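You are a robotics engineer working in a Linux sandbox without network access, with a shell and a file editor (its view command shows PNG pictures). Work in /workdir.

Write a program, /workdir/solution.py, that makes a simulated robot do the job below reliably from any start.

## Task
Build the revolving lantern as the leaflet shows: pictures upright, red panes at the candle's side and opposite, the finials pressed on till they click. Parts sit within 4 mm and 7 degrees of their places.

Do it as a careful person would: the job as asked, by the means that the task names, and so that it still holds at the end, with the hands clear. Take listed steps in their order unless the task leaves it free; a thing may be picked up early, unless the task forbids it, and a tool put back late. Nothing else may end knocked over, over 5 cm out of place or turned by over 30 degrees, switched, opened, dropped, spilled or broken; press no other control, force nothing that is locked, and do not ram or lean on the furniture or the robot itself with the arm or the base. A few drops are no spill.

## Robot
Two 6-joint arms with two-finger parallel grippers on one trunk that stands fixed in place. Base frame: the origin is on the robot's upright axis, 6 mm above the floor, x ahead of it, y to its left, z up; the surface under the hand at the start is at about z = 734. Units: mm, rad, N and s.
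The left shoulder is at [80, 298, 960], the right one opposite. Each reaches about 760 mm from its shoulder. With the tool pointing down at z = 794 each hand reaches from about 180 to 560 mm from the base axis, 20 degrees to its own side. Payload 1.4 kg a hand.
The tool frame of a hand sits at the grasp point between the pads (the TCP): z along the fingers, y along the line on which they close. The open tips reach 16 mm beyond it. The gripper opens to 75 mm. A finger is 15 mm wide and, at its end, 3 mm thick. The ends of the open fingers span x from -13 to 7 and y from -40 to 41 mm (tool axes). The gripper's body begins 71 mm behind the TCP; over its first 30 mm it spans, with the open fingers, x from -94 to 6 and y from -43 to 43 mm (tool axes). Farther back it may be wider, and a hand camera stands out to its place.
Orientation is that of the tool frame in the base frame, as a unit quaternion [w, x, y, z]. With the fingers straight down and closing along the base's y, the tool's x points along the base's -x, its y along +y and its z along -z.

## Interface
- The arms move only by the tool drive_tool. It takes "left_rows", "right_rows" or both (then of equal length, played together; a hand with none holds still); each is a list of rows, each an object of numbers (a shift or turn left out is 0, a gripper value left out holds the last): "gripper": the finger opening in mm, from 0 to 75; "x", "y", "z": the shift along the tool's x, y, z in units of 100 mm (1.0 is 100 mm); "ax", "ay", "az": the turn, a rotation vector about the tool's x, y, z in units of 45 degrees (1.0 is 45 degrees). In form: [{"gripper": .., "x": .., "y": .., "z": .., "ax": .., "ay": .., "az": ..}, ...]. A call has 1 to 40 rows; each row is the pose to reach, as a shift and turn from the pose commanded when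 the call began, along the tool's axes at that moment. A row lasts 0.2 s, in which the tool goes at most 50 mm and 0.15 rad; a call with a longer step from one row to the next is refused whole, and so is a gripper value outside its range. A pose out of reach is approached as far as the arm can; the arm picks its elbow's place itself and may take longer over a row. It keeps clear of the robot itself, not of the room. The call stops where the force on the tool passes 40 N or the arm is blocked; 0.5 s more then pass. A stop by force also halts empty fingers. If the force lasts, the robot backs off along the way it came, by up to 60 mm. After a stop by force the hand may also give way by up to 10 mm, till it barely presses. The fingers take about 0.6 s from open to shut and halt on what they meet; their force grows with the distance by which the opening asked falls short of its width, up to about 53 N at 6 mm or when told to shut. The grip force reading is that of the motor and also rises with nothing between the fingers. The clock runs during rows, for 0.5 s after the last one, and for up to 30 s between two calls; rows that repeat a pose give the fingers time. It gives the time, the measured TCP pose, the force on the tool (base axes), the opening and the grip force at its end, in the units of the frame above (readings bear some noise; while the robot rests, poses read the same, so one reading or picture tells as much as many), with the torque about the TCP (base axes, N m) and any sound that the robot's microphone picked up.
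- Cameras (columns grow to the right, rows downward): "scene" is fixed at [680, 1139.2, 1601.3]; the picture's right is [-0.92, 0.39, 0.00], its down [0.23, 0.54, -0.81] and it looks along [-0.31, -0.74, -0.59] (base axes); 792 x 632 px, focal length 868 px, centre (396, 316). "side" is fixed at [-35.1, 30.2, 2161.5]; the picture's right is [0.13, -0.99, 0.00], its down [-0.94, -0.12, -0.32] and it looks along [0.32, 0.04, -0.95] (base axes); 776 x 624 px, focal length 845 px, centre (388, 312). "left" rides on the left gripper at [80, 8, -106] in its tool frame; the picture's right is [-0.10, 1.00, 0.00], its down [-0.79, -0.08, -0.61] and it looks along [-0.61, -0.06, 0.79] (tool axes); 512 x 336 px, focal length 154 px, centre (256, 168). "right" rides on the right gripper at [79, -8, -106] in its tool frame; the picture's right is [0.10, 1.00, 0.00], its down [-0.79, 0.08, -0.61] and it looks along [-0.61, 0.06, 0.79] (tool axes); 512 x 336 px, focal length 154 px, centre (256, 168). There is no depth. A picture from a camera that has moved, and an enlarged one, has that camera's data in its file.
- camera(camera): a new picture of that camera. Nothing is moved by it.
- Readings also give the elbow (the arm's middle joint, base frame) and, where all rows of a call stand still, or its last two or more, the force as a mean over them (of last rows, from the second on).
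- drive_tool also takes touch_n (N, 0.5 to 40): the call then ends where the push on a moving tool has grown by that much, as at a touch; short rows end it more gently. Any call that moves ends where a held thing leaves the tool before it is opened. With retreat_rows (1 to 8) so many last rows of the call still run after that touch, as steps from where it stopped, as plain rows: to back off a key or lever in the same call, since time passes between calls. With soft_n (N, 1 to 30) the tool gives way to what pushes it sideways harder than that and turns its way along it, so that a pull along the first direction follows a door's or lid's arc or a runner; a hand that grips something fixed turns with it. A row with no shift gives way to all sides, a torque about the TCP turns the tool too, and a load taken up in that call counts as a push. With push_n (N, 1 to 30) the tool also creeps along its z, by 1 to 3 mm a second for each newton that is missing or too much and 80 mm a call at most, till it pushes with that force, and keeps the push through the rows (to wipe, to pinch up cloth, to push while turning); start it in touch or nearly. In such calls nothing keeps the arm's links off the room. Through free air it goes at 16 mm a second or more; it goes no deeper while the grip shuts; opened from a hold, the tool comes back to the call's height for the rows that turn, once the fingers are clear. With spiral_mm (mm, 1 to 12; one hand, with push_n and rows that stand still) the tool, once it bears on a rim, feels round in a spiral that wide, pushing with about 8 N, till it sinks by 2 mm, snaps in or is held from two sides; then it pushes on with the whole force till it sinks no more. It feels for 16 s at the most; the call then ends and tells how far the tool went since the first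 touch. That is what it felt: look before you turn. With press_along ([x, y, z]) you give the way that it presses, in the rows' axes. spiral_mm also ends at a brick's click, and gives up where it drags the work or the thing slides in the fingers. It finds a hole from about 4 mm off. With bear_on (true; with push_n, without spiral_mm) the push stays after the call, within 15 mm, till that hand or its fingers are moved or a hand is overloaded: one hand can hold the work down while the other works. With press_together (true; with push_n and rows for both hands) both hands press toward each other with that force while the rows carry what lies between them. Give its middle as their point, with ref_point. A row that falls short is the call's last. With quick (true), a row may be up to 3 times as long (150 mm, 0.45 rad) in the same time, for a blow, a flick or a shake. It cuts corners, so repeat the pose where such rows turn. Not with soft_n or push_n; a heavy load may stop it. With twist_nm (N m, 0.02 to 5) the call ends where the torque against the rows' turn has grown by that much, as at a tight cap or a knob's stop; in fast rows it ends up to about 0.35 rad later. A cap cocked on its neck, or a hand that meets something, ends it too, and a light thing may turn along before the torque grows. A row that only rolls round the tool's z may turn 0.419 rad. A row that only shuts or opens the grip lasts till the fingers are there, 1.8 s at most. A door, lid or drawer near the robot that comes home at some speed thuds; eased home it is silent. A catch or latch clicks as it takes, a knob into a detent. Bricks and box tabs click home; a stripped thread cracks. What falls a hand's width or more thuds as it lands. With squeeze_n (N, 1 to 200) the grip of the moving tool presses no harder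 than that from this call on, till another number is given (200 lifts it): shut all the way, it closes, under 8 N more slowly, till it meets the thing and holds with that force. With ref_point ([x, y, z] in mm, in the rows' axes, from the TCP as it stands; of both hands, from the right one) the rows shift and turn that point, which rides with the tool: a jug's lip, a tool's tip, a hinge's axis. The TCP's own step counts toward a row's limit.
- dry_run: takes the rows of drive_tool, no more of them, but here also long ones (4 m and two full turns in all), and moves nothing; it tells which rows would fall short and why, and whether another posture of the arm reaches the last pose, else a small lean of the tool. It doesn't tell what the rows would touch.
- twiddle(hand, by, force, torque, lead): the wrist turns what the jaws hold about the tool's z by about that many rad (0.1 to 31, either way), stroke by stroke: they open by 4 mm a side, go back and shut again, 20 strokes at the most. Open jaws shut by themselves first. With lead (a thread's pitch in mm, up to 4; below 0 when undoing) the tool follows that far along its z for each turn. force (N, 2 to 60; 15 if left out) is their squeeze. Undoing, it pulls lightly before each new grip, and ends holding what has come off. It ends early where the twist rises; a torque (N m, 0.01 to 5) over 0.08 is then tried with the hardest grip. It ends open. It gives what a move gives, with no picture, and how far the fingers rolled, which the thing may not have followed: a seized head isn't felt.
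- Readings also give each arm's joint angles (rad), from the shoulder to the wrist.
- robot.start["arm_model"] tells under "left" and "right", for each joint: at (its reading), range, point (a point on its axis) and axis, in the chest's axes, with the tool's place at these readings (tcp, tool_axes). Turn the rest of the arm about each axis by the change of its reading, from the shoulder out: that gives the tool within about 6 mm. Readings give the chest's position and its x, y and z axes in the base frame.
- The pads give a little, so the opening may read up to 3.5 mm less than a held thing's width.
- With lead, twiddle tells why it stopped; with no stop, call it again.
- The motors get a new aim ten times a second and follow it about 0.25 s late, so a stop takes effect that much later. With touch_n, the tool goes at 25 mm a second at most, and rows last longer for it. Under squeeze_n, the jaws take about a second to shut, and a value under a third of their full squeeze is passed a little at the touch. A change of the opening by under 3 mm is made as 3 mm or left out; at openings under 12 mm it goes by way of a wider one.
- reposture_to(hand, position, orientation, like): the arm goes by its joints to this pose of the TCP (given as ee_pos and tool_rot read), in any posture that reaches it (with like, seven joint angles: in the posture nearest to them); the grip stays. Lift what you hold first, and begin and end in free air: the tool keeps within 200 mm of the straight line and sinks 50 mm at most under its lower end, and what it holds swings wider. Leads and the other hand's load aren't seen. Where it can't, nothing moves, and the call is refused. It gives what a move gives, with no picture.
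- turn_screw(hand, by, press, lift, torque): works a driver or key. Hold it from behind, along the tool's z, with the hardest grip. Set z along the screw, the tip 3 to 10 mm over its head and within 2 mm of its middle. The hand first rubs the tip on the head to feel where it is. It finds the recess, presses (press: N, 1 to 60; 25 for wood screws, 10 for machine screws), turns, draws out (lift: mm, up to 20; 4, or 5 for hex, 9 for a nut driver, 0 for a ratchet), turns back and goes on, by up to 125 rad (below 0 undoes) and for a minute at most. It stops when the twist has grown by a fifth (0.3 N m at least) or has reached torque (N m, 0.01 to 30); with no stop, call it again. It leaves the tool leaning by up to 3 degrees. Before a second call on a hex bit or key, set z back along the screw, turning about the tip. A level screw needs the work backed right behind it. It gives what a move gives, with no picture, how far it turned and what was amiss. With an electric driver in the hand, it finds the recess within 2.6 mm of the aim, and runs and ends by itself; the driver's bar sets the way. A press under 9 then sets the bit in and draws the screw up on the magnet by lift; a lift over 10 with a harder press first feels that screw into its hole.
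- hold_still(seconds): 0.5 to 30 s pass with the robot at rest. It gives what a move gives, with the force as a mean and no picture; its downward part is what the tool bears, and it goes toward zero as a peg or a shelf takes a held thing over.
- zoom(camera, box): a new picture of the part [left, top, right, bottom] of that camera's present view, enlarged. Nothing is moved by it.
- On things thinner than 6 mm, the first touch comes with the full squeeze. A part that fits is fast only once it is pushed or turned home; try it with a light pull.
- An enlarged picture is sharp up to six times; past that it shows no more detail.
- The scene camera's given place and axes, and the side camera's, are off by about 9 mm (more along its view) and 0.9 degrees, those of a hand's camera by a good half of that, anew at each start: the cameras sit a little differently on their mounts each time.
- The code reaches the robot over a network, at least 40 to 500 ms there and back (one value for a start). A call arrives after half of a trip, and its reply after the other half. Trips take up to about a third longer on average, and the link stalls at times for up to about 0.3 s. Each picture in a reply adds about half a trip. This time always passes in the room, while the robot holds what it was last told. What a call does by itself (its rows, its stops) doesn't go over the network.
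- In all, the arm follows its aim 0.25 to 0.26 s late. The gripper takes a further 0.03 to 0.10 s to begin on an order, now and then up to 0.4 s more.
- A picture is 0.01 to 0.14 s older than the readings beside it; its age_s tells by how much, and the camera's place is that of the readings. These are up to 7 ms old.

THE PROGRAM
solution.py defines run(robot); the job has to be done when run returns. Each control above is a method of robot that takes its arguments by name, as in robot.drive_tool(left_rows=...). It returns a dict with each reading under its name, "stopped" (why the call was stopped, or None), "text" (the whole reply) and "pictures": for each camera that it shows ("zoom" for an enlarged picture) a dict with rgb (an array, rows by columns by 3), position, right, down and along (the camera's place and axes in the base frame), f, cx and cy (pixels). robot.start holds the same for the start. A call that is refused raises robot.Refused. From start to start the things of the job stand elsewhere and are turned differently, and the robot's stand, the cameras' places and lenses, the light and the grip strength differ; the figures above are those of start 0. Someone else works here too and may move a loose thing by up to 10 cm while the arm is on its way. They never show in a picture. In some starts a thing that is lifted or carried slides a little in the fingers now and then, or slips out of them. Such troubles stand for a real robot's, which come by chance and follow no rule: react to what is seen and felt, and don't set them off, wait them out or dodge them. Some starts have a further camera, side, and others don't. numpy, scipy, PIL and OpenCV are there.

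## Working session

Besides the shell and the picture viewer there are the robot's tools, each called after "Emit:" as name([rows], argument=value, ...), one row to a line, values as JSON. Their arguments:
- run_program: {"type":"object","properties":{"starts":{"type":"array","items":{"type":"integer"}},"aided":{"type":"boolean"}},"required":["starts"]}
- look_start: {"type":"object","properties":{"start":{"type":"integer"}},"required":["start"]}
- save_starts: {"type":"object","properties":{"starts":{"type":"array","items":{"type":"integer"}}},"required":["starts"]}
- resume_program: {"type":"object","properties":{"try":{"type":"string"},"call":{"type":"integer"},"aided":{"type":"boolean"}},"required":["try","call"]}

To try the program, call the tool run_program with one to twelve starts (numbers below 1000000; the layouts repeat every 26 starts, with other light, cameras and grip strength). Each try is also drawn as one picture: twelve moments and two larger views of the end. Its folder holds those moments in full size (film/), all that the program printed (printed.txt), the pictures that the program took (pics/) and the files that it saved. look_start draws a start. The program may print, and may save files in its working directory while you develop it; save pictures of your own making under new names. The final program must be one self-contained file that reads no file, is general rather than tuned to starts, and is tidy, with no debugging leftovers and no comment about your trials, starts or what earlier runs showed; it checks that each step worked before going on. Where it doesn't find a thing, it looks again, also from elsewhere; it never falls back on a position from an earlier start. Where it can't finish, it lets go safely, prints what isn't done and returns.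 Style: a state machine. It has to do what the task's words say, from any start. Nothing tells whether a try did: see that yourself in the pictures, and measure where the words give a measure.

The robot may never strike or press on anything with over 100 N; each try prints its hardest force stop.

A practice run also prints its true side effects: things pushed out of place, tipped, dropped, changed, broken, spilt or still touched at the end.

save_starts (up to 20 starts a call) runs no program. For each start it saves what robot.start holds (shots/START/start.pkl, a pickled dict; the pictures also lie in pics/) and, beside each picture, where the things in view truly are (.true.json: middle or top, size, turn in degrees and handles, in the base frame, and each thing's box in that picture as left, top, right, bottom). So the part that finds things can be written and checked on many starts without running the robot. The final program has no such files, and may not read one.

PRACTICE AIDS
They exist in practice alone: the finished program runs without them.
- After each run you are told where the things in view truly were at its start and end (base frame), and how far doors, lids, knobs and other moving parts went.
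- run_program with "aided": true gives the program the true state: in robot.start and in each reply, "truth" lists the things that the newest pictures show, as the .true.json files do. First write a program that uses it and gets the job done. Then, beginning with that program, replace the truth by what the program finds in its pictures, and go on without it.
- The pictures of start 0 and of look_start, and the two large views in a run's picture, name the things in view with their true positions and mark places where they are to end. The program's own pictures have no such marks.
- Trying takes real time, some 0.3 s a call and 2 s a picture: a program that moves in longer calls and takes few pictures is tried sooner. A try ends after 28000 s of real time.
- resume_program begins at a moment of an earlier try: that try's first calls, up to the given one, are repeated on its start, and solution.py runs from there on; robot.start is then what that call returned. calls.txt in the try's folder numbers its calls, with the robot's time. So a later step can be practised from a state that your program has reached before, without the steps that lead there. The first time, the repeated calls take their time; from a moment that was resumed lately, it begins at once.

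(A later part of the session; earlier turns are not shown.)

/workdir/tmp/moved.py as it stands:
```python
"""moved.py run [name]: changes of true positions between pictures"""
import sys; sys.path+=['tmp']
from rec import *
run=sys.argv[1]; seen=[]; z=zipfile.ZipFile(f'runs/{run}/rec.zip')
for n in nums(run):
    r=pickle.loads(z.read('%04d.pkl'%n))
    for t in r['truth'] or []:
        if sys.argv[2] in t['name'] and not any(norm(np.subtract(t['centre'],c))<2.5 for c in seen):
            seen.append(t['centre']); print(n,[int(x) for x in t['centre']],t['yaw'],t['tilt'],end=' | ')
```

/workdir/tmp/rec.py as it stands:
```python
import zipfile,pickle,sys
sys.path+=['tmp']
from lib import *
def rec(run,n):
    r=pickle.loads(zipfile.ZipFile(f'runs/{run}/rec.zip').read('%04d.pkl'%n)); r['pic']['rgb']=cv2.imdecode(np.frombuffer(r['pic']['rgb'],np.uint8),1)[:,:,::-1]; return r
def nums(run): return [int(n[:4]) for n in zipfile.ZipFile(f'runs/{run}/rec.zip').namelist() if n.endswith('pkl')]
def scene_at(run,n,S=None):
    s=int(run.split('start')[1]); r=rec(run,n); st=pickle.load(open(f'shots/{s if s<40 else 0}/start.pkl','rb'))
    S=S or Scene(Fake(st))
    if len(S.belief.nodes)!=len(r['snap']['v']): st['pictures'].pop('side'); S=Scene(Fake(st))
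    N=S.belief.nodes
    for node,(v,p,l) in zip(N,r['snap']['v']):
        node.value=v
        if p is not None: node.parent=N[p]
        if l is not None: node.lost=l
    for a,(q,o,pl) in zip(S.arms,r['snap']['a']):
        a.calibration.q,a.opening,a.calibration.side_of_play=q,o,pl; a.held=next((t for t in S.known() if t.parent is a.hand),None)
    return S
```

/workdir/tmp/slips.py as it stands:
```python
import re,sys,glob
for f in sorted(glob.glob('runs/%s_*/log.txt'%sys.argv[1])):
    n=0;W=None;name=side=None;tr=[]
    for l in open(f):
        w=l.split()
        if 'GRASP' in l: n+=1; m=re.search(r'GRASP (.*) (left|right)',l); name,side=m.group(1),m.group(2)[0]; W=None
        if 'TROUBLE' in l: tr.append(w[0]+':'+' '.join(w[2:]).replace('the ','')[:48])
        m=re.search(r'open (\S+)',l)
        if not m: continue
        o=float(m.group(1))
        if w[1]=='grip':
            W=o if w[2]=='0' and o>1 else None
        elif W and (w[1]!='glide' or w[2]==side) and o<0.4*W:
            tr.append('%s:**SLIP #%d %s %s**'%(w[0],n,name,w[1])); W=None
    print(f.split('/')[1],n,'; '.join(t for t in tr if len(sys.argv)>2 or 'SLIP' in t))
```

Emit:
run_program(starts=[52,53,54,55,57,58,59,61,65,69,72,77], aided=true)

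```text
start 52: the program ran to its end; ended at 1375 s after 763 calls; force stops 0; side effects: none; picture: runs/023_start52/film.png
truly, at the start (base frame, mm): lantern base middle [494.0, 278.0, 747.0], turned 75.0 degrees; lantern post middle [537.0, -36.0, 826.0], turned -87.0 degrees; lantern post middle [540.0, -91.0, 826.0], turned -87.0 degrees; lantern post middle [543.0, -146.0, 826.0], turned -87.0 degrees; lantern post middle [545.0, -201.0, 826.0], turned -87.0 degrees; lantern pane middle [428.0, 461.0, 806.0], turned -93.0 degrees; lantern pane middle [463.0, 460.0, 806.0], turned -93.0 degrees; lantern pane middle [503.0, 458.0, 806.0], turned -93.0 degrees; lantern pane middle [539.0, 456.0, 806.0], turned -93.0 degrees; battery candle middle [407.0, -93.0, 760.0], turned 6.0 degrees; spindle middle [534.0, 19.0, 814.0], turned -87.0 degrees; vane wheel middle [336.0, 159.0, 770.0], turned -112.0 degrees; top frame middle [312.0, 474.0, 742.0], turned -5.0 degrees; finial middle [290.0, 78.0, 747.0], turned 153.0 degrees; finial middle [443.0, 62.0, 747.0], turned -85.0 degrees; finial middle [249.0, -133.0, 747.0], turned 54.0 degrees
truly, at the end (base frame, mm): lantern base middle [324.0, 21.0, 747.0], turned -90.0 degrees; lantern post middle [268.0, -34.0, 824.0], turned -90.0 degrees; lantern post middle [380.0, -34.0, 824.0], turned -90.0 degrees; lantern post middle [380.0, 77.0, 824.0], turned 0.0 degrees; lantern post middle [268.0, 78.0, 824.0], turned 0.0 degrees; lantern pane middle [381.0, 22.0, 818.0], turned 90.0 degrees; lantern pane middle [325.0, -34.0, 818.0], turned 180.0 degrees; lantern pane middle [268.0, 22.0, 818.0], turned 90.0 degrees; lantern pane middle [325.0, 78.0, 818.0], turned 180.0 degrees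; battery candle middle [294.0, 21.0, 765.0], turned 6.0 degrees; spindle middle [324.0, 21.0, 812.0], turned -105.0 degrees; vane wheel middle [325.0, 21.0, 838.0], turned -97.0 degrees; top frame middle [324.0, 22.0, 887.0], turned -90.0 degrees; finial middle [268.0, 78.0, 906.0], turned 126.0 degrees; finial middle [380.0, 77.0, 906.0], turned 42.0 degrees; finial middle [380.0, -34.0, 906.0], turned 171.0 degrees
CALIBRATE: no longer in its place: finial, finial, candle
CARRY: no longer in its place: base
calls 763 t 1374.7

start 53: the program ran to its end; ended at 1329 s after 790 calls; force stops 0; side effects: none; picture: runs/023_start53/film.png
truly, at the start (base frame, mm): lantern base middle [332.0, 230.0, 743.0], turned -74.0 degrees; lantern post middle [615.0, 119.0, 822.0], turned -80.0 degrees; lantern post middle [625.0, 65.0, 822.0], turned -80.0 degrees; lantern post middle [635.0, 11.0, 822.0], turned -80.0 degrees; lantern post middle [645.0, -43.0, 822.0], turned -80.0 degrees; lantern pane middle [432.0, 440.0, 802.0], turned -65.0 degrees; lantern pane middle [465.0, 455.0, 802.0], turned -65.0 degrees; lantern pane middle [501.0, 471.0, 802.0], turned -65.0 degrees; lantern pane middle [534.0, 487.0, 802.0], turned -65.0 degrees; battery candle middle [514.0, -150.0, 756.0], turned -170.0 degrees; spindle middle [606.0, 173.0, 810.0], turned -80.0 degrees; vane wheel middle [494.0, 21.0, 766.0], turned 73.0 degrees; top frame middle [295.0, 412.0, 738.0], turned 22.0 degrees; finial middle [348.0, 90.0, 743.0], turned -53.0 degrees; finial middle [326.0, 20.0, 743.0], turned -126.0 degrees; finial middle [424.0, -22.0, 743.0], turned 99.0 degrees
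truly, at the end (base frame, mm): lantern base middle [389.0, 18.0, 743.0], turned -90.0 degrees; lantern post middle [445.0, -38.0, 820.0], turned -90.0 degrees; lantern post middle [446.0, 74.0, 820.0], turned -90.0 degrees; lantern post middle [334.0, 74.0, 820.0], turned -180.0 degrees; lantern post middle [333.0, -38.0, 820.0], turned 1.0 degrees; lantern pane middle [445.0, 18.0, 814.0], turned -90.0 degrees; lantern pane middle [390.0, -38.0, 814.0], turned 0.0 degrees; lantern pane middle [333.0, 19.0, 814.0], turned -90.0 degrees; lantern pane middle [389.0, 74.0, 814.0], turned 0.0 degrees; battery candle middle [358.0, 18.0, 761.0], turned -143.0 degrees; spindle middle [389.0, 18.0, 808.0], turned -105.0 degrees; vane wheel middle [389.0, 18.0, 834.0], turned 81.0 degrees; top frame middle [390.0, 19.0, 883.0], turned -90.0 degrees; finial middle [334.0, 74.0, 902.0], turned 68.0 degrees; finial middle [446.0, 74.0, 902.0], turned 81.0 degrees; finial middle [445.0, -38.0, 902.0], turned -98.0 degrees
PICK: the candle is not where it was
INSERT: the finial does not go into peg 4
calls 790 t 1328.5

start 54: the program ran to its end; ended at 1092 s after 771 calls; force stops 0; side effects: none; picture: runs/023_start54/film.png
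truly, at the start (base frame, mm): lantern base middle [358.0, 146.0, 757.0], turned -75.0 degrees; lantern post middle [551.0, -5.0, 836.0], turned -76.0 degrees; lantern post middle [564.0, -58.0, 836.0], turned -76.0 degrees; lantern post middle [578.0, -112.0, 836.0], turned -76.0 degrees; lantern post middle [591.0, -165.0, 836.0], turned -76.0 degrees; lantern pane middle [432.0, 412.0, 816.0], turned -83.0 degrees; lantern pane middle [468.0, 416.0, 816.0], turned -83.0 degrees; lantern pane middle [507.0, 421.0, 816.0], turned -83.0 degrees; lantern pane middle [543.0, 425.0, 816.0], turned -83.0 degrees; battery candle middle [371.0, -137.0, 770.0], turned -134.0 degrees; spindle middle [538.0, 48.0, 824.0], turned -76.0 degrees; vane wheel middle [461.0, -226.0, 780.0], turned -83.0 degrees; top frame middle [326.0, 338.0, 752.0], turned -177.0 degrees; finial middle [248.0, 15.0, 757.0], turned 72.0 degrees; finial middle [331.0, 7.0, 757.0], turned 107.0 degrees; finial middle [328.0, -93.0, 757.0], turned -5.0 degrees
truly, at the end (base frame, mm): lantern base middle [365.0, 15.0, 757.0], turned -90.0 degrees; lantern post middle [309.0, -41.0, 834.0], turned 0.0 degrees; lantern post middle [421.0, -41.0, 834.0], turned -90.0 degrees; lantern post middle [422.0, 71.0, 834.0], turned -90.0 degrees; lantern post middle [310.0, 71.0, 834.0], turned 0.0 degrees; lantern pane middle [421.0, 15.0, 828.0], turned 90.0 degrees; lantern pane middle [366.0, -41.0, 828.0], turned 180.0 degrees; lantern pane middle [310.0, 15.0, 828.0], turned 90.0 degrees; lantern pane middle [366.0, 71.0, 828.0], turned -180.0 degrees; battery candle middle [336.0, 15.0, 775.0], turned -90.0 degrees; spindle middle [365.0, 15.0, 822.0], turned -90.0 degrees; vane wheel middle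 [366.0, 15.0, 848.0], turned -99.0 degrees; top frame middle [366.0, 15.0, 897.0], turned 90.0 degrees; finial middle [310.0, 71.0, 916.0], turned 148.0 degrees; finial middle [421.0, -41.0, 916.0], turned 162.0 degrees; finial middle [422.0, 71.0, 916.0], turned 98.0 degrees
CARRY: no longer in its place: candle
calls 771 t 1091.7

start 55: the program ran to its end; ended at 1111 s after 714 calls; force stops 0; side effects: none; picture: runs/023_start55/film.png
truly, at the start (base frame, mm): lantern base middle [462.0, 169.0, 747.0], turned -80.0 degrees; lantern post middle [519.0, -121.0, 826.0], turned -94.0 degrees; lantern post middle [515.0, -176.0, 826.0], turned -94.0 degrees; lantern post middle [511.0, -231.0, 826.0], turned -94.0 degrees; lantern post middle [507.0, -286.0, 826.0], turned -94.0 degrees; lantern pane middle [580.0, 407.0, 806.0], turned -118.0 degrees; lantern pane middle [611.0, 390.0, 806.0], turned -118.0 degrees; lantern pane middle [646.0, 372.0, 806.0], turned -118.0 degrees; lantern pane middle [678.0, 354.0, 806.0], turned -118.0 degrees; battery candle middle [426.0, -249.0, 760.0], turned 135.0 degrees; spindle middle [523.0, -66.0, 814.0], turned -94.0 degrees; vane wheel middle [430.0, 1.0, 770.0], turned -157.0 degrees; top frame middle [424.0, 422.0, 742.0], turned -30.0 degrees; finial middle [273.0, 3.0, 747.0], turned 167.0 degrees; finial middle [261.0, -108.0, 747.0], turned 166.0 degrees; finial middle [313.0, -115.0, 747.0], turned 42.0 degrees
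truly, at the end (base frame, mm): lantern base middle [347.0, 4.0, 747.0], turned -90.0 degrees; lantern post middle [291.0, -52.0, 824.0], turned -1.0 degrees; lantern post middle [403.0, -52.0, 824.0], turned -91.0 degrees; lantern post middle [404.0, 60.0, 824.0], turned -90.0 degrees; lantern post middle [292.0, 60.0, 824.0], turned 1.0 degrees; lantern pane middle [404.0, 4.0, 818.0], turned 90.0 degrees; lantern pane middle [348.0, -52.0, 818.0], turned -180.0 degrees; lantern pane middle [292.0, 4.0, 818.0], turned 90.0 degrees; lantern pane middle [348.0, 60.0, 818.0], turned 179.0 degrees; battery candle middle [316.0, 4.0, 765.0], turned 148.0 degrees; spindle middle [347.0, 4.0, 812.0], turned -45.0 degrees; vane wheel middle [347.0, 4.0, 838.0], turned -112.0 degrees; top frame middle [347.0, 4.0, 887.0], turned -90.0 degrees; finial middle [291.0, -52.0, 906.0], turned -144.0 degrees; finial middle [292.0, 60.0, 906.0], turned 170.0 degrees; finial middle [404.0, 60.0, 906.0], turned 45.0 degrees
calls 714 t 1111.2

start 57: the program ran to its end; ended at 1310 s after 759 calls; force stops 0; side effects: none; picture: runs/023_start57/film.png
truly, at the start (base frame, mm): lantern base middle [386.0, 50.0, 740.0], turned 154.0 degrees; lantern post middle [519.0, -170.0, 819.0], turned -115.0 degrees; lantern post middle [496.0, -220.0, 819.0], turned -115.0 degrees; lantern post middle [473.0, -270.0, 819.0], turned -115.0 degrees; lantern post middle [451.0, -320.0, 819.0], turned -115.0 degrees; lantern pane middle [605.0, 350.0, 799.0], turned -74.0 degrees; lantern pane middle [639.0, 360.0, 799.0], turned -74.0 degrees; lantern pane middle [678.0, 371.0, 799.0], turned -74.0 degrees; lantern pane middle [712.0, 381.0, 799.0], turned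 -74.0 degrees; battery candle middle [363.0, -151.0, 753.0], turned 23.0 degrees; spindle middle [542.0, -120.0, 807.0], turned -115.0 degrees; vane wheel middle [246.0, -318.0, 763.0], turned 171.0 degrees; top frame middle [444.0, 344.0, 735.0], turned 141.0 degrees; finial middle [419.0, -97.0, 740.0], turned 35.0 degrees; finial middle [270.0, -64.0, 740.0], turned -13.0 degrees; finial middle [318.0, -85.0, 740.0], turned -170.0 degrees
truly, at the end (base frame, mm): lantern base middle [376.0, 29.0, 740.0], turned 180.0 degrees; lantern post middle [320.0, -26.0, 817.0], turned -89.0 degrees; lantern post middle [321.0, 86.0, 817.0], turned -92.0 degrees; lantern post middle [432.0, -27.0, 817.0], turned -91.0 degrees; lantern post middle [433.0, 85.0, 817.0], turned -90.0 degrees; lantern pane middle [376.0, -27.0, 811.0], turned 0.0 degrees; lantern pane middle [432.0, 29.0, 811.0], turned -90.0 degrees; lantern pane middle [377.0, 86.0, 811.0], turned 0.0 degrees; lantern pane middle [320.0, 30.0, 811.0], turned -90.0 degrees; battery candle middle [376.0, 59.0, 758.0], turned 38.0 degrees; spindle middle [377.0, 30.0, 805.0], turned -120.0 degrees; vane wheel middle [377.0, 30.0, 831.0], turned -116.0 degrees; top frame middle [377.0, 29.0, 880.0], turned 90.0 degrees; finial middle [433.0, 85.0, 899.0], turned 97.0 degrees; finial middle [321.0, 86.0, 899.0], turned 53.0 degrees; finial middle [432.0, -27.0, 899.0], turned -98.0 degrees
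CARRY: no longer in its place: candle
calls 759 t 1310.2

start 58: the program ran to its end; ended at 1169 s after 736 calls; force stops 0; side effects: none; picture: runs/023_start58/film.png
truly, at the start (base frame, mm): lantern base middle [502.0, 23.0, 759.0], turned -178.0 degrees; lantern post middle [532.0, -269.0, 838.0], turned -99.0 degrees; lantern post middle [523.0, -324.0, 838.0], turned -99.0 degrees; lantern post middle [515.0, -378.0, 838.0], turned -99.0 degrees; lantern post middle [506.0, -432.0, 838.0], turned -99.0 degrees; lantern pane middle [609.0, 276.0, 818.0], turned -107.0 degrees; lantern pane middle [643.0, 265.0, 818.0], turned -107.0 degrees; lantern pane middle [681.0, 254.0, 818.0], turned -107.0 degrees; lantern pane middle [715.0, 243.0, 818.0], turned -107.0 degrees; battery candle middle [353.0, -364.0, 772.0], turned -50.0 degrees; spindle middle [540.0, -215.0, 826.0], turned -99.0 degrees; vane wheel middle [424.0, -167.0, 782.0], turned -12.0 degrees; top frame middle [453.0, 287.0, 754.0], turned -41.0 degrees; finial middle [398.0, -86.0, 759.0], turned -147.0 degrees; finial middle [254.0, -264.0, 759.0], turned 46.0 degrees; finial middle [292.0, -403.0, 759.0], turned 160.0 degrees
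truly, at the end (base frame, mm): lantern base middle [358.0, 32.0, 759.0], turned 179.0 degrees; lantern post middle [415.0, 88.0, 836.0], turned -1.0 degrees; lantern post middle [302.0, -23.0, 836.0], turned -1.0 degrees; lantern post middle [303.0, 89.0, 836.0], turned -1.0 degrees; lantern post middle [414.0, -25.0, 836.0], turned -90.0 degrees; lantern pane middle [359.0, -24.0, 830.0], turned 179.0 degrees; lantern pane middle [415.0, 32.0, 830.0], turned 89.0 degrees; lantern pane middle [360.0, 88.0, 830.0], turned 179.0 degrees; lantern pane middle [303.0, 33.0, 830.0], turned 90.0 degrees; spindle middle [358.0, 32.0, 824.0], turned -40.0 degrees; vane wheel middle [358.0, 33.0, 850.0], turned 64.0 degrees; top frame middle [358.0, 32.0, 900.0], turned -91.0 degrees; finial middle [415.0, 87.0, 918.0], turned 101.0 degrees; finial middle [303.0, 89.0, 918.0], turned 97.0 degrees; finial middle [414.0, -25.0, 918.0], turned -167.0 degrees; finial middle [302.0, -23.0, 918.0], turned -102.0 degrees
FIT_FINIAL: no finial can be brought to peg 1
calls 736 t 1169.1

start 59: the program ran to its end; ended at 1224 s after 775 calls; force stops 0; side effects: none; picture: runs/023_start59/film.png
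truly, at the start (base frame, mm): lantern base middle [539.0, 237.0, 757.0], turned 38.0 degrees; lantern post middle [620.0, 49.0, 836.0], turned -77.0 degrees; lantern post middle [633.0, -4.0, 836.0], turned -77.0 degrees; lantern post middle [645.0, -58.0, 836.0], turned -77.0 degrees; lantern post middle [658.0, -111.0, 836.0], turned -77.0 degrees; lantern pane middle [418.0, 443.0, 816.0], turned -74.0 degrees; lantern pane middle [453.0, 453.0, 816.0], turned -74.0 degrees; lantern pane middle [491.0, 464.0, 816.0], turned -74.0 degrees; lantern pane middle [525.0, 474.0, 816.0], turned -74.0 degrees; battery candle middle [572.0, -271.0, 770.0], turned -166.0 degrees; spindle middle [607.0, 103.0, 824.0], turned -77.0 degrees; vane wheel middle [341.0, 137.0, 780.0], turned 124.0 degrees; top frame middle [330.0, 296.0, 752.0], turned -166.0 degrees; finial middle [344.0, 33.0, 757.0], turned -47.0 degrees; finial middle [454.0, -95.0, 757.0], turned -127.0 degrees; finial middle [514.0, -203.0, 757.0], turned 119.0 degrees
truly, at the end (base frame, mm): lantern base middle [400.0, 20.0, 757.0], turned 0.0 degrees; lantern post middle [344.0, 76.0, 834.0], turned -89.0 degrees; lantern post middle [344.0, -36.0, 834.0], turned 0.0 degrees; lantern post middle [457.0, -36.0, 834.0], turned -90.0 degrees; lantern post middle [456.0, 77.0, 834.0], turned -90.0 degrees; lantern pane middle [401.0, -36.0, 828.0], turned -179.0 degrees; lantern pane middle [457.0, 20.0, 828.0], turned 90.0 degrees; lantern pane middle [400.0, 77.0, 828.0], turned -180.0 degrees; lantern pane middle [345.0, 19.0, 828.0], turned 91.0 degrees; battery candle middle [400.0, -9.0, 775.0], turned -136.0 degrees; spindle middle [400.0, 21.0, 822.0], turned -104.0 degrees; vane wheel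 middle [400.0, 20.0, 848.0], turned 111.0 degrees; top frame middle [400.0, 20.0, 897.0], turned 90.0 degrees; finial middle [456.0, 77.0, 916.0], turned 97.0 degrees; finial middle [457.0, -36.0, 916.0], turned 174.0 degrees; finial middle [344.0, -36.0, 916.0], turned -52.0 degrees
PICK: the vane wheel is not where it was
PICK: the finial lies otherwise than planned for
calls 775 t 1224.4

start 61: the program ran to its end; ended at 1185 s after 760 calls; force stops 0; side effects: none; picture: runs/023_start61/film.png
truly, at the start (base frame, mm): lantern base middle [443.0, 178.0, 745.0], turned -96.0 degrees; lantern post middle [543.0, -37.0, 824.0], turned -80.0 degrees; lantern post middle [553.0, -91.0, 824.0], turned -80.0 degrees; lantern post middle [562.0, -145.0, 824.0], turned -80.0 degrees; lantern post middle [571.0, -199.0, 824.0], turned -80.0 degrees; lantern pane middle [394.0, 485.0, 804.0], turned -72.0 degrees; lantern pane middle [428.0, 497.0, 804.0], turned -72.0 degrees; lantern pane middle [466.0, 509.0, 804.0], turned -72.0 degrees; lantern pane middle [500.0, 520.0, 804.0], turned -72.0 degrees; battery candle middle [455.0, -80.0, 758.0], turned -41.0 degrees; spindle middle [534.0, 18.0, 812.0], turned -80.0 degrees; vane wheel middle [662.0, -99.0, 768.0], turned 159.0 degrees; top frame middle [286.0, 378.0, 740.0], turned 94.0 degrees; finial middle [336.0, -17.0, 748.0], turned -102.0 degrees; finial middle [374.0, -2.0, 745.0], turned -98.0 degrees; finial middle [383.0, -107.0, 745.0], turned -14.0 degrees
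truly, at the end (base frame, mm): lantern base middle [356.0, 110.0, 745.0], turned 0.0 degrees; lantern post middle [300.0, 166.0, 822.0], turned -1.0 degrees; lantern post middle [412.0, 166.0, 822.0], turned 1.0 degrees; lantern post middle [300.0, 54.0, 822.0], turned 0.0 degrees; lantern post middle [412.0, 54.0, 822.0], turned -88.0 degrees; lantern pane middle [356.0, 53.0, 816.0], turned 180.0 degrees; lantern pane middle [411.0, 111.0, 816.0], turned 89.0 degrees; lantern pane middle [356.0, 165.0, 816.0], turned 179.0 degrees; lantern pane middle [299.0, 110.0, 816.0], turned 90.0 degrees; battery candle middle [355.0, 80.0, 763.0], turned -39.0 degrees; spindle middle [357.0, 110.0, 810.0], turned -91.0 degrees; vane wheel middle [357.0, 110.0, 836.0], turned -153.0 degrees; top frame middle [357.0, 110.0, 885.0], turned 0.0 degrees; finial middle [412.0, 54.0, 904.0], turned -146.0 degrees; finial middle [412.0, 166.0, 904.0], turned 68.0 degrees; finial middle [300.0, 166.0, 904.0], turned 73.0 degrees
PICK: the base is not where it was
PICK: no longer in its place: finial
FIT_WHEEL: no vane wheel can be brought to the spindle
PICK: a pose is out of the right arm's reach
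calls 760 t 1184.7

start 65: the program ran to its end; ended at 1141 s after 699 calls; force stops 0; side effects: none; picture: runs/023_start65/film.png
truly, at the start (base frame, mm): lantern base middle [319.0, 102.0, 743.0], turned -87.0 degrees; lantern post middle [503.0, -70.0, 822.0], turned -97.0 degrees; lantern post middle [496.0, -125.0, 822.0], turned -97.0 degrees; lantern post middle [490.0, -180.0, 822.0], turned -97.0 degrees; lantern post middle [483.0, -234.0, 822.0], turned -97.0 degrees; lantern pane middle [505.0, 373.0, 802.0], turned -101.0 degrees; lantern pane middle [540.0, 366.0, 802.0], turned -101.0 degrees; lantern pane middle [579.0, 358.0, 802.0], turned -101.0 degrees; lantern pane middle [615.0, 351.0, 802.0], turned -101.0 degrees; battery candle middle [394.0, -239.0, 756.0], turned -46.0 degrees; spindle middle [509.0, -16.0, 810.0], turned -97.0 degrees; vane wheel middle [703.0, -218.0, 766.0], turned -75.0 degrees; top frame middle [384.0, 427.0, 738.0], turned 93.0 degrees; finial middle [366.0, -115.0, 742.0], turned 37.0 degrees; finial middle [305.0, -115.0, 742.0], turned -144.0 degrees; finial middle [376.0, -162.0, 742.0], turned -164.0 degrees
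truly, at the end (base frame, mm): lantern base middle [335.0, 6.0, 743.0], turned -91.0 degrees; lantern post middle [278.0, -50.0, 820.0], turned -3.0 degrees; lantern post middle [391.0, -51.0, 820.0], turned 180.0 degrees; lantern post middle [392.0, 61.0, 820.0], turned -91.0 degrees; lantern post middle [280.0, 62.0, 820.0], turned -2.0 degrees; lantern pane middle [392.0, 5.0, 814.0], turned 89.0 degrees; lantern pane middle [335.0, -51.0, 814.0], turned 179.0 degrees; lantern pane middle [279.0, 7.0, 814.0], turned 89.0 degrees; lantern pane middle [336.0, 61.0, 814.0], turned 180.0 degrees; battery candle middle [305.0, 6.0, 761.0], turned -1.0 degrees; spindle middle [335.0, 5.0, 808.0], turned -106.0 degrees; vane wheel middle [335.0, 5.0, 834.0], turned 20.0 degrees; top frame middle [335.0, 7.0, 883.0], turned -1.0 degrees; finial middle [392.0, 61.0, 902.0], turned 52.0 degrees; finial middle [278.0, -50.0, 902.0], turned -170.0 degrees; finial middle [391.0, -51.0, 902.0], turned -149.0 degrees
calls 699 t 1141.0

start 69: the program ran to its end; ended at 1266 s after 698 calls; force stops 0; side effects: none; picture: runs/023_start69/film.png
truly, at the start (base frame, mm): lantern base middle [488.0, 76.0, 750.0], turned -34.0 degrees; lantern post middle [570.0, -207.0, 828.0], turned -114.0 degrees; lantern post middle [548.0, -257.0, 828.0], turned -114.0 degrees; lantern post middle [526.0, -307.0, 828.0], turned -114.0 degrees; lantern post middle [504.0, -358.0, 828.0], turned -114.0 degrees; lantern pane middle [681.0, 236.0, 809.0], turned -91.0 degrees; lantern pane middle [717.0, 235.0, 809.0], turned -91.0 degrees; lantern pane middle [757.0, 235.0, 809.0], turned -91.0 degrees; lantern pane middle [793.0, 234.0, 809.0], turned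 -91.0 degrees; battery candle middle [467.0, -451.0, 763.0], turned 113.0 degrees; spindle middle [592.0, -156.0, 816.0], turned -114.0 degrees; vane wheel middle [430.0, -122.0, 773.0], turned 53.0 degrees; top frame middle [513.0, 337.0, 745.0], turned 14.0 degrees; finial middle [308.0, -89.0, 749.0], turned 58.0 degrees; finial middle [325.0, -216.0, 749.0], turned 46.0 degrees; finial middle [269.0, -227.0, 749.0], turned 25.0 degrees
truly, at the end (base frame, mm): lantern base middle [399.0, 19.0, 750.0], turned -90.0 degrees; lantern post middle [343.0, -37.0, 826.0], turned -90.0 degrees; lantern post middle [455.0, -37.0, 826.0], turned 179.0 degrees; lantern post middle [343.0, 75.0, 826.0], turned 0.0 degrees; lantern post middle [456.0, 75.0, 826.0], turned -90.0 degrees; lantern pane middle [455.0, 19.0, 821.0], turned -90.0 degrees; lantern pane middle [399.0, -37.0, 821.0], turned 0.0 degrees; lantern pane middle [343.0, 19.0, 821.0], turned -90.0 degrees; lantern pane middle [400.0, 74.0, 821.0], turned 0.0 degrees; battery candle middle [369.0, 19.0, 768.0], turned 173.0 degrees; spindle middle [400.0, 20.0, 814.0], turned -45.0 degrees; vane wheel middle [400.0, 20.0, 841.0], turned 37.0 degrees; top frame middle [399.0, 19.0, 890.0], turned 0.0 degrees; finial middle [455.0, -37.0, 908.0], turned -82.0 degrees; finial middle [343.0, 75.0, 908.0], turned 163.0 degrees; finial middle [343.0, -37.0, 908.0], turned 141.0 degrees
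calls 698 t 1266.3

start 72: the program ran to its end; ended at 1178 s after 728 calls; force stops 0; side effects: none; picture: runs/023_start72/film.png
truly, at the start (base frame, mm): lantern base middle [421.0, 71.0, 753.0], turned 85.0 degrees; lantern post middle [494.0, -150.0, 831.0], turned -94.0 degrees; lantern post middle [490.0, -205.0, 831.0], turned -94.0 degrees; lantern post middle [487.0, -260.0, 831.0], turned -94.0 degrees; lantern post middle [483.0, -315.0, 831.0], turned -94.0 degrees; lantern pane middle [585.0, 418.0, 812.0], turned -100.0 degrees; lantern pane middle [620.0, 412.0, 812.0], turned -100.0 degrees; lantern pane middle [659.0, 405.0, 812.0], turned -100.0 degrees; lantern pane middle [695.0, 398.0, 812.0], turned -100.0 degrees; battery candle middle [393.0, -298.0, 766.0], turned 65.0 degrees; spindle middle [497.0, -95.0, 819.0], turned -94.0 degrees; vane wheel middle [283.0, 173.0, 776.0], turned 114.0 degrees; top frame middle [399.0, 338.0, 748.0], turned -10.0 degrees; finial middle [253.0, -4.0, 752.0], turned 83.0 degrees; finial middle [396.0, -54.0, 752.0], turned 131.0 degrees; finial middle [305.0, -105.0, 752.0], turned 81.0 degrees
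truly, at the end (base frame, mm): lantern base middle [371.0, 65.0, 753.0], turned 180.0 degrees; lantern post middle [315.0, 10.0, 829.0], turned 0.0 degrees; lantern post middle [427.0, 10.0, 829.0], turned -179.0 degrees; lantern post middle [315.0, 121.0, 829.0], turned -1.0 degrees; lantern post middle [428.0, 122.0, 829.0], turned -2.0 degrees; lantern pane middle [372.0, 10.0, 824.0], turned 180.0 degrees; lantern pane middle [427.0, 65.0, 824.0], turned 90.0 degrees; lantern pane middle [372.0, 122.0, 824.0], turned -180.0 degrees; lantern pane middle [315.0, 65.0, 824.0], turned 90.0 degrees; battery candle middle [371.0, 95.0, 771.0], turned 99.0 degrees; spindle middle [372.0, 65.0, 817.0], turned -45.0 degrees; vane wheel middle [372.0, 65.0, 844.0], turned -174.0 degrees; top frame middle [371.0, 65.0, 893.0], turned -1.0 degrees; finial middle [315.0, 121.0, 911.0], turned 179.0 degrees; finial middle [427.0, 121.0, 911.0], turned 63.0 degrees; finial middle [427.0, 10.0, 911.0], turned -73.0 degrees
PICK: the base lies otherwise than planned for
calls 728 t 1178.3

start 77: the program ran to its end; ended at 1165 s after 726 calls; force stops 0; side effects: none; picture: runs/023_start77/film.png
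truly, at the start (base frame, mm): lantern base middle [540.0, 88.0, 744.0], turned 101.0 degrees; lantern post middle [483.0, -125.0, 822.0], turned -92.0 degrees; lantern post middle [482.0, -180.0, 822.0], turned -92.0 degrees; lantern post middle [480.0, -235.0, 822.0], turned -92.0 degrees; lantern post middle [478.0, -290.0, 822.0], turned -92.0 degrees; lantern pane middle [621.0, 363.0, 803.0], turned -89.0 degrees; lantern pane middle [657.0, 363.0, 803.0], turned -89.0 degrees; lantern pane middle [696.0, 364.0, 803.0], turned -89.0 degrees; lantern pane middle [732.0, 364.0, 803.0], turned -89.0 degrees; battery candle middle [431.0, -359.0, 757.0], turned 167.0 degrees; spindle middle [485.0, -70.0, 810.0], turned -92.0 degrees; vane wheel middle [375.0, 126.0, 767.0], turned 43.0 degrees; top frame middle [444.0, 360.0, 739.0], turned 162.0 degrees; finial middle [371.0, -99.0, 743.0], turned 154.0 degrees; finial middle [406.0, -223.0, 743.0], turned 73.0 degrees; finial middle [357.0, -232.0, 743.0], turned -93.0 degrees
truly, at the end (base frame, mm): lantern base middle [386.0, 94.0, 744.0], turned -180.0 degrees; lantern post middle [442.0, 39.0, 820.0], turned -178.0 degrees; lantern post middle [330.0, 38.0, 820.0], turned 0.0 degrees; lantern post middle [441.0, 151.0, 820.0], turned 0.0 degrees; lantern post middle [329.0, 150.0, 820.0], turned 0.0 degrees; lantern pane middle [386.0, 38.0, 815.0], turned -179.0 degrees; lantern pane middle [441.0, 94.0, 815.0], turned 90.0 degrees; lantern pane middle [385.0, 150.0, 815.0], turned -180.0 degrees; lantern pane middle [329.0, 93.0, 815.0], turned 90.0 degrees; battery candle middle [386.0, 125.0, 762.0], turned -117.0 degrees; spindle middle [386.0, 94.0, 808.0], turned -77.0 degrees; vane wheel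 middle [386.0, 94.0, 835.0], turned 75.0 degrees; top frame middle [386.0, 94.0, 884.0], turned -180.0 degrees; finial middle [329.0, 150.0, 902.0], turned -121.0 degrees; finial middle [330.0, 38.0, 902.0], turned 131.0 degrees; finial middle [442.0, 38.0, 902.0], turned -179.0 degrees
DRAW_BASE: the base is not where it was drawn to
PICK: a pose is out of the left arm's reach
DRAW_BASE: the base is not where it was drawn to
PICK: the finial is not where it was
calls 726 t 1164.6
```

```bash
cd /workdir && cp -r src src_023; python3 tmp/slips.py 023 all; cat src/90_dev.py; cat tmp/g.sh tmp/tr.sh; ls runs/023_start52
```

```text
023_start52 25 43:no longer in its place: finial, finial, candle; 150:no longer in its place: base
023_start53 28 157:candle is not where it was; 746:finial does not go into peg 4
023_start54 24 86:no longer in its place: candle
023_start55 27 
023_start57 28 82:no longer in its place: candle; 579:left arm has no free way; 741:right arm has no free way
023_start58 27 523:left arm has no free way; 657:no finial can be brought to peg 1; 664:no finial can be brought to peg 1
023_start59 33 55:vane wheel is not where it was; 523:finial lies otherwise than planned for; 530:finial lies otherwise than planned for; 536:finial lies otherwise than planned for; 559:right arm has no free way; 605:finial lies otherwise than planned for
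023_start61 26 94:base is not where it was; 150:no longer in its place: finial; 196:no vane wheel can be brought to spindle; 206:no vane wheel can be brought to spindle; 214:no vane wheel can be brought to spindle; 226:a pose is out of right arm's reach
023_start65 25 
023_start69 26 
023_start72 28 96:base lies otherwise than planned for; 100:base lies otherwise than planned for; 547:left arm has no free way
023_start77 29 81:base is not where it was drawn to; 89:a pose is out of left arm's reach; 100:base is not where it was drawn to; 593:left arm has no free way; 632:finial is not where it was


# ================================================================ DEV ONLY
import warnings; warnings.filterwarnings('ignore', 'Duplicate')
import sys, io, pickle, time, zipfile, zlib, base64, traceback
np.set_printoptions(linewidth=200, suppress=True, precision=1)
class D: n = 0; t = 0; job = None; robot = None; pic = None; rec = None; text = ''; recs = []; truth = []
def log(*a):
    with open('log.txt', 'a') as f: print(D.n, *a, file=f)
def f6(s): return '[%.1f %.1f %.1f|%.0f %.0f %.0f]' % (*s[:3], *(1000 * np.asarray(s[3:])))
def store(name, data):
    with zipfile.ZipFile('rec.zip', 'a') as z: z.writestr(name, data)
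def flush():
    for r in D.recs: store('%04d.pkl' % r['n'], pickle.dumps(r))
    D.recs = []; D.rec = None
class Proxy:
    def __getattr__(self, k):
        v = getattr(D.robot, k)
        if k in ('start', 'Refused'): return v
        def call(**kw):
            if k not in ('zoom', 'camera') or len(D.recs) > 20: flush()
            r = v(**kw); D.n += 1; D.t = r.get('time_s', D.t)
            if 'truth' in r: D.truth = r['truth']
            if k in ('zoom', 'camera'):
                p = dict(r['pictures']['zoom' if k == 'zoom' else kw['camera']])
                p['rgb'] = cv2.imencode('.jpg', p['rgb'][:, :, ::-1], [1, 90, cv2.IMWRITE_JPEG_SAMPLING_FACTOR, cv2.IMWRITE_JPEG_SAMPLING_FACTOR_444])[1].tobytes()
                D.rec = dict(n=D.n, cam=kw['camera'], pic=p, m=[], truth=r.get('truth')); D.recs.append(D.rec)
            else:
                odd = [l for l in r['text'].split('\n') if not l.startswith(('left_', 'right_', 'time_s', 'chest', 'stopped', 'left joints', 'right joints'))]
                if odd or r['stopped']: log('TEXT', r['stopped'], odd)
            return r
        return call
def snap(S):
    N = S.belief.nodes
    return dict(v=[(n.value, N.index(n.parent) if getattr(n, 'parent', None) is not None else None, getattr(n, 'lost', None)) for n in N],
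                a=[(a.q, a.opening, a.calibration.side_of_play) for a in S.arms])
def hook(cls, name):
    def deco(f):
        old = getattr(cls, name)
        def new(self, *a, **k): return f(old, self, *a, **k)
        new.__name__ = name; setattr(cls, name, new)
    return deco
def shapes(S): return {t.name: t.shape for t in S.things}
class P(pickle.Pickler):
    def persistent_id(self, o):
        if isinstance(o, Proxy): return 'P'
        if isinstance(o, Shape): return 'S' + [k for k, t in ((t.name, t.shape) for t in D.job.scene.things) if t is o][0]
        if isinstance(o, type) and globals().get(o.__name__) is o: return 'G' + o.__name__
class U(pickle.Unpickler):
    def persistent_load(self, k):
        return Proxy() if k == 'P' else globals()[k[1:]] if k[0] == 'G' else globals()[{'top frame': 'frame', 'vane wheel': 'wheel'}.get(k[1:], k[1:]).replace(' ', '_') + '_shape']()
@hook(Job, 'step')
def _(old, job):
    D.job = job
    if not OFFLINE and job.state.name in ('DECIDE', 'CARRY', 'INSERT', 'RECOVER'):
        try: b = io.BytesIO(); P(b).dump(job); store('ck%04d' % D.n, zlib.compress(b.getvalue()))
        except Exception as e: log('NOCK', e)
    if job.state.name not in ('DECIDE', 'PICK', 'INSERT', 'LET_GO'): log('== %s t=%.0f cpu=%.0f' % (job.state.name, D.t, time.process_time()))
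    if job.state.name == STOP_AT: job.state = State.DONE; return
    old(job)
@hook(Trouble, '__init__')
def _(old, e, *a): log('TROUBLE', *a); old(e, *a)
@hook(Camera, 'take')
def _(old, cam, *a):
    view = old(cam, *a); view.rec = D.rec; return view
@hook(Scene, 'match')
def _(old, S, view, node, group=None, bodies=None):
    m = old(S, view, node, group, bodies); name = getattr(node, 'name', 'fingers'); R = view.rec
    m.e = e = dict(name=name, i=S.belief.nodes.index(node), sup=m.support, sur=m.surprise, count=m.count, exp=m.expected, pose=m.pose, cov=m.cov, ok=False, n=len(m.bodies))
    if 'snap' not in R: R['snap'] = snap(S); R['white'] = view.camera.white
    if m.count >= 12: R['m'].append(e)
    return m
@hook(Scene, 'accept')
def _(old, S, m, node, *a):
    m.e['ok'] = True; old(S, m, node, *a)
def brief(R=None):
    out = {}; M = (R or D.rec)['m']
    for e in M:
        if e['i'] not in out or (e['ok'], e['sup']) > (out[e['i']]['ok'], out[e['i']]['sup']): out[e['i']] = e
    return ' '.join('%s%s:%.0f/%.0f/%.1f%s' % ('' if e['ok'] else '!', e['name'].split()[-1][:4], e['sup'] * 100, e['sur'], norm(e['pose'][:3, 3] - e['exp'][:3, 3]), '*' * (sum(x['i'] == e['i'] for x in M) > 1)) for e in out.values() if e['count'] >= 20)
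@hook(Scene, 'look')
def _(old, S, cams, *a, **k):
    r = old(S, cams, *a, **k)
    for R in D.recs[-len(cams):]: log('  look', R['n'], R['cam'][0], brief(R))
    return r
@hook(Scene, 'seek')
def _(old, S, views, t, *a):
    r = old(S, views, t, *a); log('  SEEK', r, [brief(v.rec) for v in views], t.middle()); return r
@hook(Scene, 'identify')
def _(old, S, cam, t, *a, **k):
    r = old(S, cam, t, *a, **k); log('  identify', cam.name, brief(), t.middle()); return r
@hook(Scene, 'look_at_fingers')
def _(old, S, arm):
    old(S, arm); log('  fingers', arm.side, brief(), f6(to_step(inv(arm.told_mount) @ arm.camera.value)))
def lean(T): return 'lean %.0f' % np.degrees(np.arccos(min(1, -T[2, 2])) * -np.sign(T[2, 0]))
@hook(Worker, 'approach')
def _(old, W, plan, *a):
    log('GRASP', plan.thing.name if plan.how.width else 'HOOK', plan.arm.side, plan.thing.middle(), lean(plan.thing.world() @ plan.grip) + (' skew %.2f' % plan.how.skews[plan.choice] if np.any(plan.how.skews) else ''), 'cost %.1f' % plan.cost)
    D.ref = lambda: (plan.thing.world() @ plan.entry, plan.arm.tool(), plan.arm)
    try: return old(W, plan, *a)
    finally: D.ref = None
@hook(Worker, 'insert')
def _(old, W, plan):
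    arm, seat = plan.arm, plan.seat
    part = arm.held; log('INSERT', part.name, seat.name, (plan.goal())[:3, 3], lean(arm.tool()), 'q', np.array2string(arm.q, precision=2))
    D.ref = lambda: (plan.goal() @ shift(z=seat.tip), part.world() @ shift(z=seat.tip), arm)
    return old(W, plan)
def err():
    if not getattr(D, 'ref', None): return ''
    G, T, arm = D.ref(); R = turn('z', -arm.q[0])[:3, :3]
    return f6(np.r_[R @ (T[:3, 3] - G[:3, 3]), R @ to_step(T @ inv(G))[3:]])
@hook(Worker, 'watch')
def _(old, W, *a, **k):
    r = old(W, *a, **k); log('  seen', err()); return r
for _name in 'stroke', 'line', 'press', 'grip', 'rub':
    if hasattr(Arm, _name):
        @hook(Arm, _name)
        def _(old, arm, *a, _name=_name, **k):
            r = old(arm, *a, **k); log(' ', _name, '%.0f' % a[0] if _name in ('press', 'grip') else '', err(), 'F', arm.force, 'open %.1f' % arm.opening); return r
@hook(Arm, 'glide')
def _(old, arm, corners, *a):
    old(arm, corners, *a); log('  glide', arm.side[0], len(corners), arm.tool()[:3, 3].round(), 'off %.0f' % (1000 * np.abs(arm.q - corners[-1]).max()), 'open %.1f' % arm.opening)
_print = print
def print(*a, **k):
    s = str(a[0])
    if sys.exc_info()[0] and not isinstance(sys.exc_info()[1], Trouble): log('TROUBLE EXC', traceback.format_exc())
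    if k or not s.startswith('Not done: no part') and s != D.text or not D.text.startswith(s[:10]): _print(*a, **k)
    if not k: D.text = s
def run(robot):
    D.robot = robot
    if CHECKPOINT:
        job = U(io.BytesIO(zlib.decompress(base64.b64decode(CHECKPOINT[1])))).load(); D.n = CHECKPOINT[0]
    else:
        job = Job(Proxy())
        for c in [*job.scene.fixed, *[a.camera for a in job.scene.arms]]: c.whole.rgb = c.whole.light = None
    try:
        exec(PATCH, dict(globals(), job=job)); job.run()
    except Exception: print(traceback.format_exc()[-200:]); log(traceback.format_exc())
    flush(); print('calls', D.n, 't', D.t)
#!/bin/bash
# g.sh run from to : grasps, inserts and troubles
awk -v a=$2 -v b=$3 '$1>=a && $1<=b' runs/$1/log.txt | grep "GRASP\|INSERT\|TROUBLE\|heard\|SEEK${4:+\\|$4}" | sed 's/ \+/ /g; s/ open .*//; s/ q \[.*//; s/; the commanded.*//' | cut -c1-120
#!/bin/bash
# tr.sh run pattern before after [nth]
f=runs/$1/log.txt; n=$(grep -n "$2" $f | sed -n "${5:-1}p" | cut -d: -f1); sed -n "$((n>$3?n-$3:1)),$((n+$4))p" $f | sed 's/ \+/ /g; s/ open .*//; s/look [0-9]* //' | cut -c1-170
calls.txt
film
film.png
log.txt
pics
printed.txt
rec.zip
solution.py
```

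```bash
cd /workdir && bash tmp/tr.sh 023_start61 "no vane wheel" 3 62 | cut -c1-130; python3 tmp/moved.py 023_start61 "vane wheel"
```

```text
196 l base:94/1/0.3 spin:83/0/0.1
196 seen [0.7 -0.0 0.3|-4 2 -0]
196 == FIT_WHEEL t=300 cpu=90
196 TROUBLE no vane wheel can be brought to the spindle
196 == RECOVER t=300 cpu=93
197 == SEARCH t=304 cpu=93
198 glide l 1 [ 131. 567. 1054.] off 6
199 glide r 1 [ 111. -592. 1072.] off 13
204 identify side whee:82/1/4.2 [653.7 -98.7 769.7]
204 == INSPECT t=313 cpu=94
205 glide l 1 [334. 50. 949.] off 4
206 == FIT_WHEEL t=320 cpu=95
206 TROUBLE no vane wheel can be brought to the spindle
206 == RECOVER t=320 cpu=98
206 == SEARCH t=320 cpu=98
207 glide l 1 [ 130. 566. 1056.] off 4
212 identify side whee:82/1/4.9 [653.9 -98.6 769.5]
212 == INSPECT t=329 cpu=99
213 glide l 1 [389. 257. 906.] off 9
214 == FIT_WHEEL t=335 cpu=100
214 TROUBLE no vane wheel can be brought to the spindle
214 == RECOVER t=335 cpu=103
214 == SEARCH t=335 cpu=103
215 glide l 1 [ 130. 566. 1055.] off 8
220 identify side whee:84/1/4.8 [654.2 -98.8 769.5]
220 == INSPECT t=343 cpu=104
221 glide l 1 [455. 123. 944.] off 14
222 == FIT_WHEEL t=350 cpu=105
224 GRASP vane wheel right [654.2 -98.8 769.4] lean 54 cost 13.5
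225 glide r 1 [ 657. -102. 846.] off 13
226 r whee:74/8/5.2
226 TROUBLE a pose is out of the right arm's reach
226 == RECOVER t=359 cpu=108
227 == SEARCH t=361 cpu=108
227 == INSPECT t=361 cpu=108
228 glide l 1 [322. 199. 931.] off 3
229 == FIT_WHEEL t=364 cpu=109
231 GRASP vane wheel right [650.5 -98.5 770. ] lean 48 cost 10.6
232 glide r 3 [650. -99. 846.] off 6
233 r whee:82/3/2.2
234 stroke [-0.9 1.0 26.0|4 5 -0] F [ 0.4 -0.8 1.2]
235 stroke [-0.6 0.5 2.2|1 1 0] F [-0.3 -0.7 0.6]
236 stroke [-0.7 0.3 0.6|-4 3 7] F [-0.1 -0.7 0.2]
237 grip 0 F [-1.2 -0.7 0.9]
238 line F [-1.2 -0.3 -0.8]
239 r whee:85/0/0.3*
239 == CARRY t=383 cpu=112
240 glide l 1 [ 130. 566. 1056.] off 5
242 glide r 2 [520. 120. 822.] off 15
242 INSERT vane wheel a free spot [520. 124. 737.2] lean 47 q [0.76 1.08 0.75 0.55 0.18 0.14]
243 r whee:79/0/0.7*
243 seen [-2.5 -3.1 21.9|-2 -5 -4]
244 stroke [-2.6 -1.7 2.0|1 10 2] F [-1. -2. 0.4]
245 line [2.2 0.4 0.1|0 -10 -3] F [-3.9 -4.2 0.6]
247 grip 28 [3.0 0.7 1.1|1 -11 -2] F [-2.1 -1.6 0.1]
248 line [-0.0 0.0 0.0|0 0 0] F [ 1.5 2.2 -1.5]
249 r whee:82/2/3.5
249 seen [3.0 0.8 0.0|0 0 0]
249 == FIT_WHEEL t=400 cpu=113
251 GRASP vane wheel left [521.6 126.6 770.2] lean 30 cost 0.8
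252 glide r 2 [ 110. -593. 1069.] off 6
253 glide l 1 [522. 126. 847.] off 7
254 l whee:86/1/1.3
255 stroke [-1.3 0.1 27.0|-1 8 5] F [ 0.1 -0.6 0.9]
256 stroke [-0.3 -2.1 3.1|-2 4 -8] F [-0.2 0.6 0.1]
257 stroke [-0.6 -1.1 -1.1|0 3 -3] F [ 0.3 -0.9 0.3]
5 [662, -99, 768] 159.0 0 | 239 [660, -101, 810] 159.0 0 | 243 [531, 120, 790] 180.0 1 | 249 [532, 126, 768] 180.0 0 | 260 [533, 124, 811] 178.0 0 | 265 [359, 108, 932] -153.0 1 | 268 [355, 109, 916] -153.0 1 | 271 [355, 109, 903] -153.0 1 | 274 [356, 111, 871] -153.0 1 | 280 [357, 110, 836] -153.0 0 | 
```

```bash
cd /workdir && bash tmp/tr.sh 023_start77 "DRAW_BASE" 0 75 | cut -c1-130; python3 tmp/moved.py 023_start77 "lantern base" | head
```

```text
69 == DRAW_BASE t=129 cpu=45
71 GRASP HOOK left [535.1 88.5 744.5] lean 25 cost 0.0
72 glide l 2 [559. 99. 785.] off 17
73 identify left base:100/1/1.3* [534.3 87.7 744.5]
74 stroke [-1.7 0.6 5.4|5 9 1] F [-0.5 0.5 1.4]
75 stroke [-0.7 -0.2 4.0|0 1 1] F [-0.2 0. 1.1]
76 stroke [-1.6 -1.1 -0.9|-5 6 -3] F [-0.3 0.4 1.2]
77 stroke [0.4 0.2 0.4|2 -7 0] F [-1. 1.6 0.9]
78 line F [ 3. -0.2 0.4]
80 line F [ 1.2 -0.7 -0.4]
81 identify left !base:23/9/18.2* [501.4 102.3 744.5]
81 TROUBLE the base is not where it was drawn to
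81 == RECOVER t=150 cpu=47
81 == SEARCH t=150 cpu=47
82 glide l 1 [ 125. 565. 1062.] off 7
86 identify side base:91/1/1.8* [524.4 86.6 743.5]
86 == INSPECT t=156 cpu=51
86 == CLEAR_SITE t=156 cpu=51
86 == PLACE_BASE t=156 cpu=51
87 GRASP base left [524.4 86.6 743.5] lean 20 cost 4.0
88 glide l 2 [582. 111. 792.] off 14
89 identify left base:98/22/11.3* [535.8 86.9 744.8]
89 TROUBLE a pose is out of the left arm's reach
89 == RECOVER t=166 cpu=52
89 == SEARCH t=166 cpu=52
89 == INSPECT t=166 cpu=52
89 == CLEAR_SITE t=166 cpu=52
89 == PLACE_BASE t=166 cpu=52
89 == DRAW_BASE t=166 cpu=52
91 GRASP HOOK left [535.8 86.9 744.8] lean 25 cost 0.1
92 glide l 1 [557. 95. 784.] off 8
93 identify left base:100/4/11.2* [524.7 85.7 744.8]
94 stroke [-1.7 0.6 7.2|3 10 2] F [-0.7 1.1 -0.4]
95 stroke [-0.8 -0.3 2.3|-2 -3 -3] F [-0.4 0.2 0.6]
96 stroke [-0.5 -0.2 -0.5|-2 1 3] F [-0.4 -0.2 1. ]
97 line F [ 3.1 -1.2 0.4]
99 line F [ 2.3 -1.3 -0.9]
100 identify left !base:22/11/18.5* [491.8 100.4 744.8]
100 TROUBLE the base is not where it was drawn to
100 == RECOVER t=184 cpu=53
100 == SEARCH t=184 cpu=53
101 glide l 1 [ 125. 561. 1063.] off 6
105 identify side base:88/1/1.4* [516.5 88. 744.6]
105 == INSPECT t=190 cpu=57
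105 == CLEAR_SITE t=190 cpu=57
105 == PLACE_BASE t=190 cpu=57
106 GRASP base left [516.5 88. 744.6] lean 20 cost 2.5
107 glide l 2 [575. 112. 795.] off 24
108 identify left base:100/2/6.6* [523.1 88.4 744.6]
109 stroke [-2.8 0.3 11.0|5 9 0] F [ 2.5 -2.8 0.3]
110 stroke [-1.7 0.1 3.6|4 7 -5] F [-3.9 1.9 1.6]
111 stroke [1.1 -0.4 1.6|-4 -3 -1] F [-0.5 -0.5 1. ]
112 grip 0 F [ 1.4 -1. 1.5]
113 line F [-2.6 0.6 -4.6]
114 l base:96/3/2.2
114 == CARRY t=212 cpu=58
117 glide l 1 [372. 154. 777.] off 9
117 INSERT base the site [380. 90. 734.7] lean 20 q [-0.46 0.41 1.96 0.41 -0.15 -0.5 ]
118 l base:99/0/0.2
118 seen [-3.5 2.3 19.4|2 12 1]
119 stroke [-4.0 2.0 3.0|5 12 0] F [ 0.5 -0.1 -2.8]
120 line [0.4 -0.6 0.7|-1 -1 1] F [-3.9 2.8 0.5]
122 grip 46 [-0.4 -0.2 0.5|1 1 1] F [-0.4 -0.1 -0.3]
123 line [-0.0 -0.0 0.0|-0 0 -0] F [ 0.1 -0.4 -1. ]
124 l base:100/3/1.0
124 seen [-0.2 0.2 0.0|0 -0 -0]
124 == FIT_CANDLE t=224 cpu=59
125 GRASP candle right [ 424.6 -364.4 757.8] lean 27 cost 0.1
126 glide r 1 [ 423. -366. 808.] off 8
127 r cand:76/1/2.4*
128 stroke [-1.0 1.2 24.9|3 5 1] F [ 0.4 -0.4 0.8]
129 stroke [-0.3 0.3 3.3|1 3 5] F [ 0.3 -0.3 1. ]
130 stroke [-0.7 -0.0 -1.2|2 3 1] F [-0.9 0.5 1.1]
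131 grip 0 F [-0.4 -0.4 0.7]
132 line F [ 0.3 0.2 -0.4]
133 r cand:83/1/2.5*
5 [540, 88, 744] 101.0 0 | 81 [531, 91, 744] 103.0 0 | 100 [524, 93, 744] 104.0 0 | 114 [520, 95, 771] 104.0 1 | 118 [383, 98, 761] -180.0 1 | 124 [386, 94, 744] -180.0 0 | 
```

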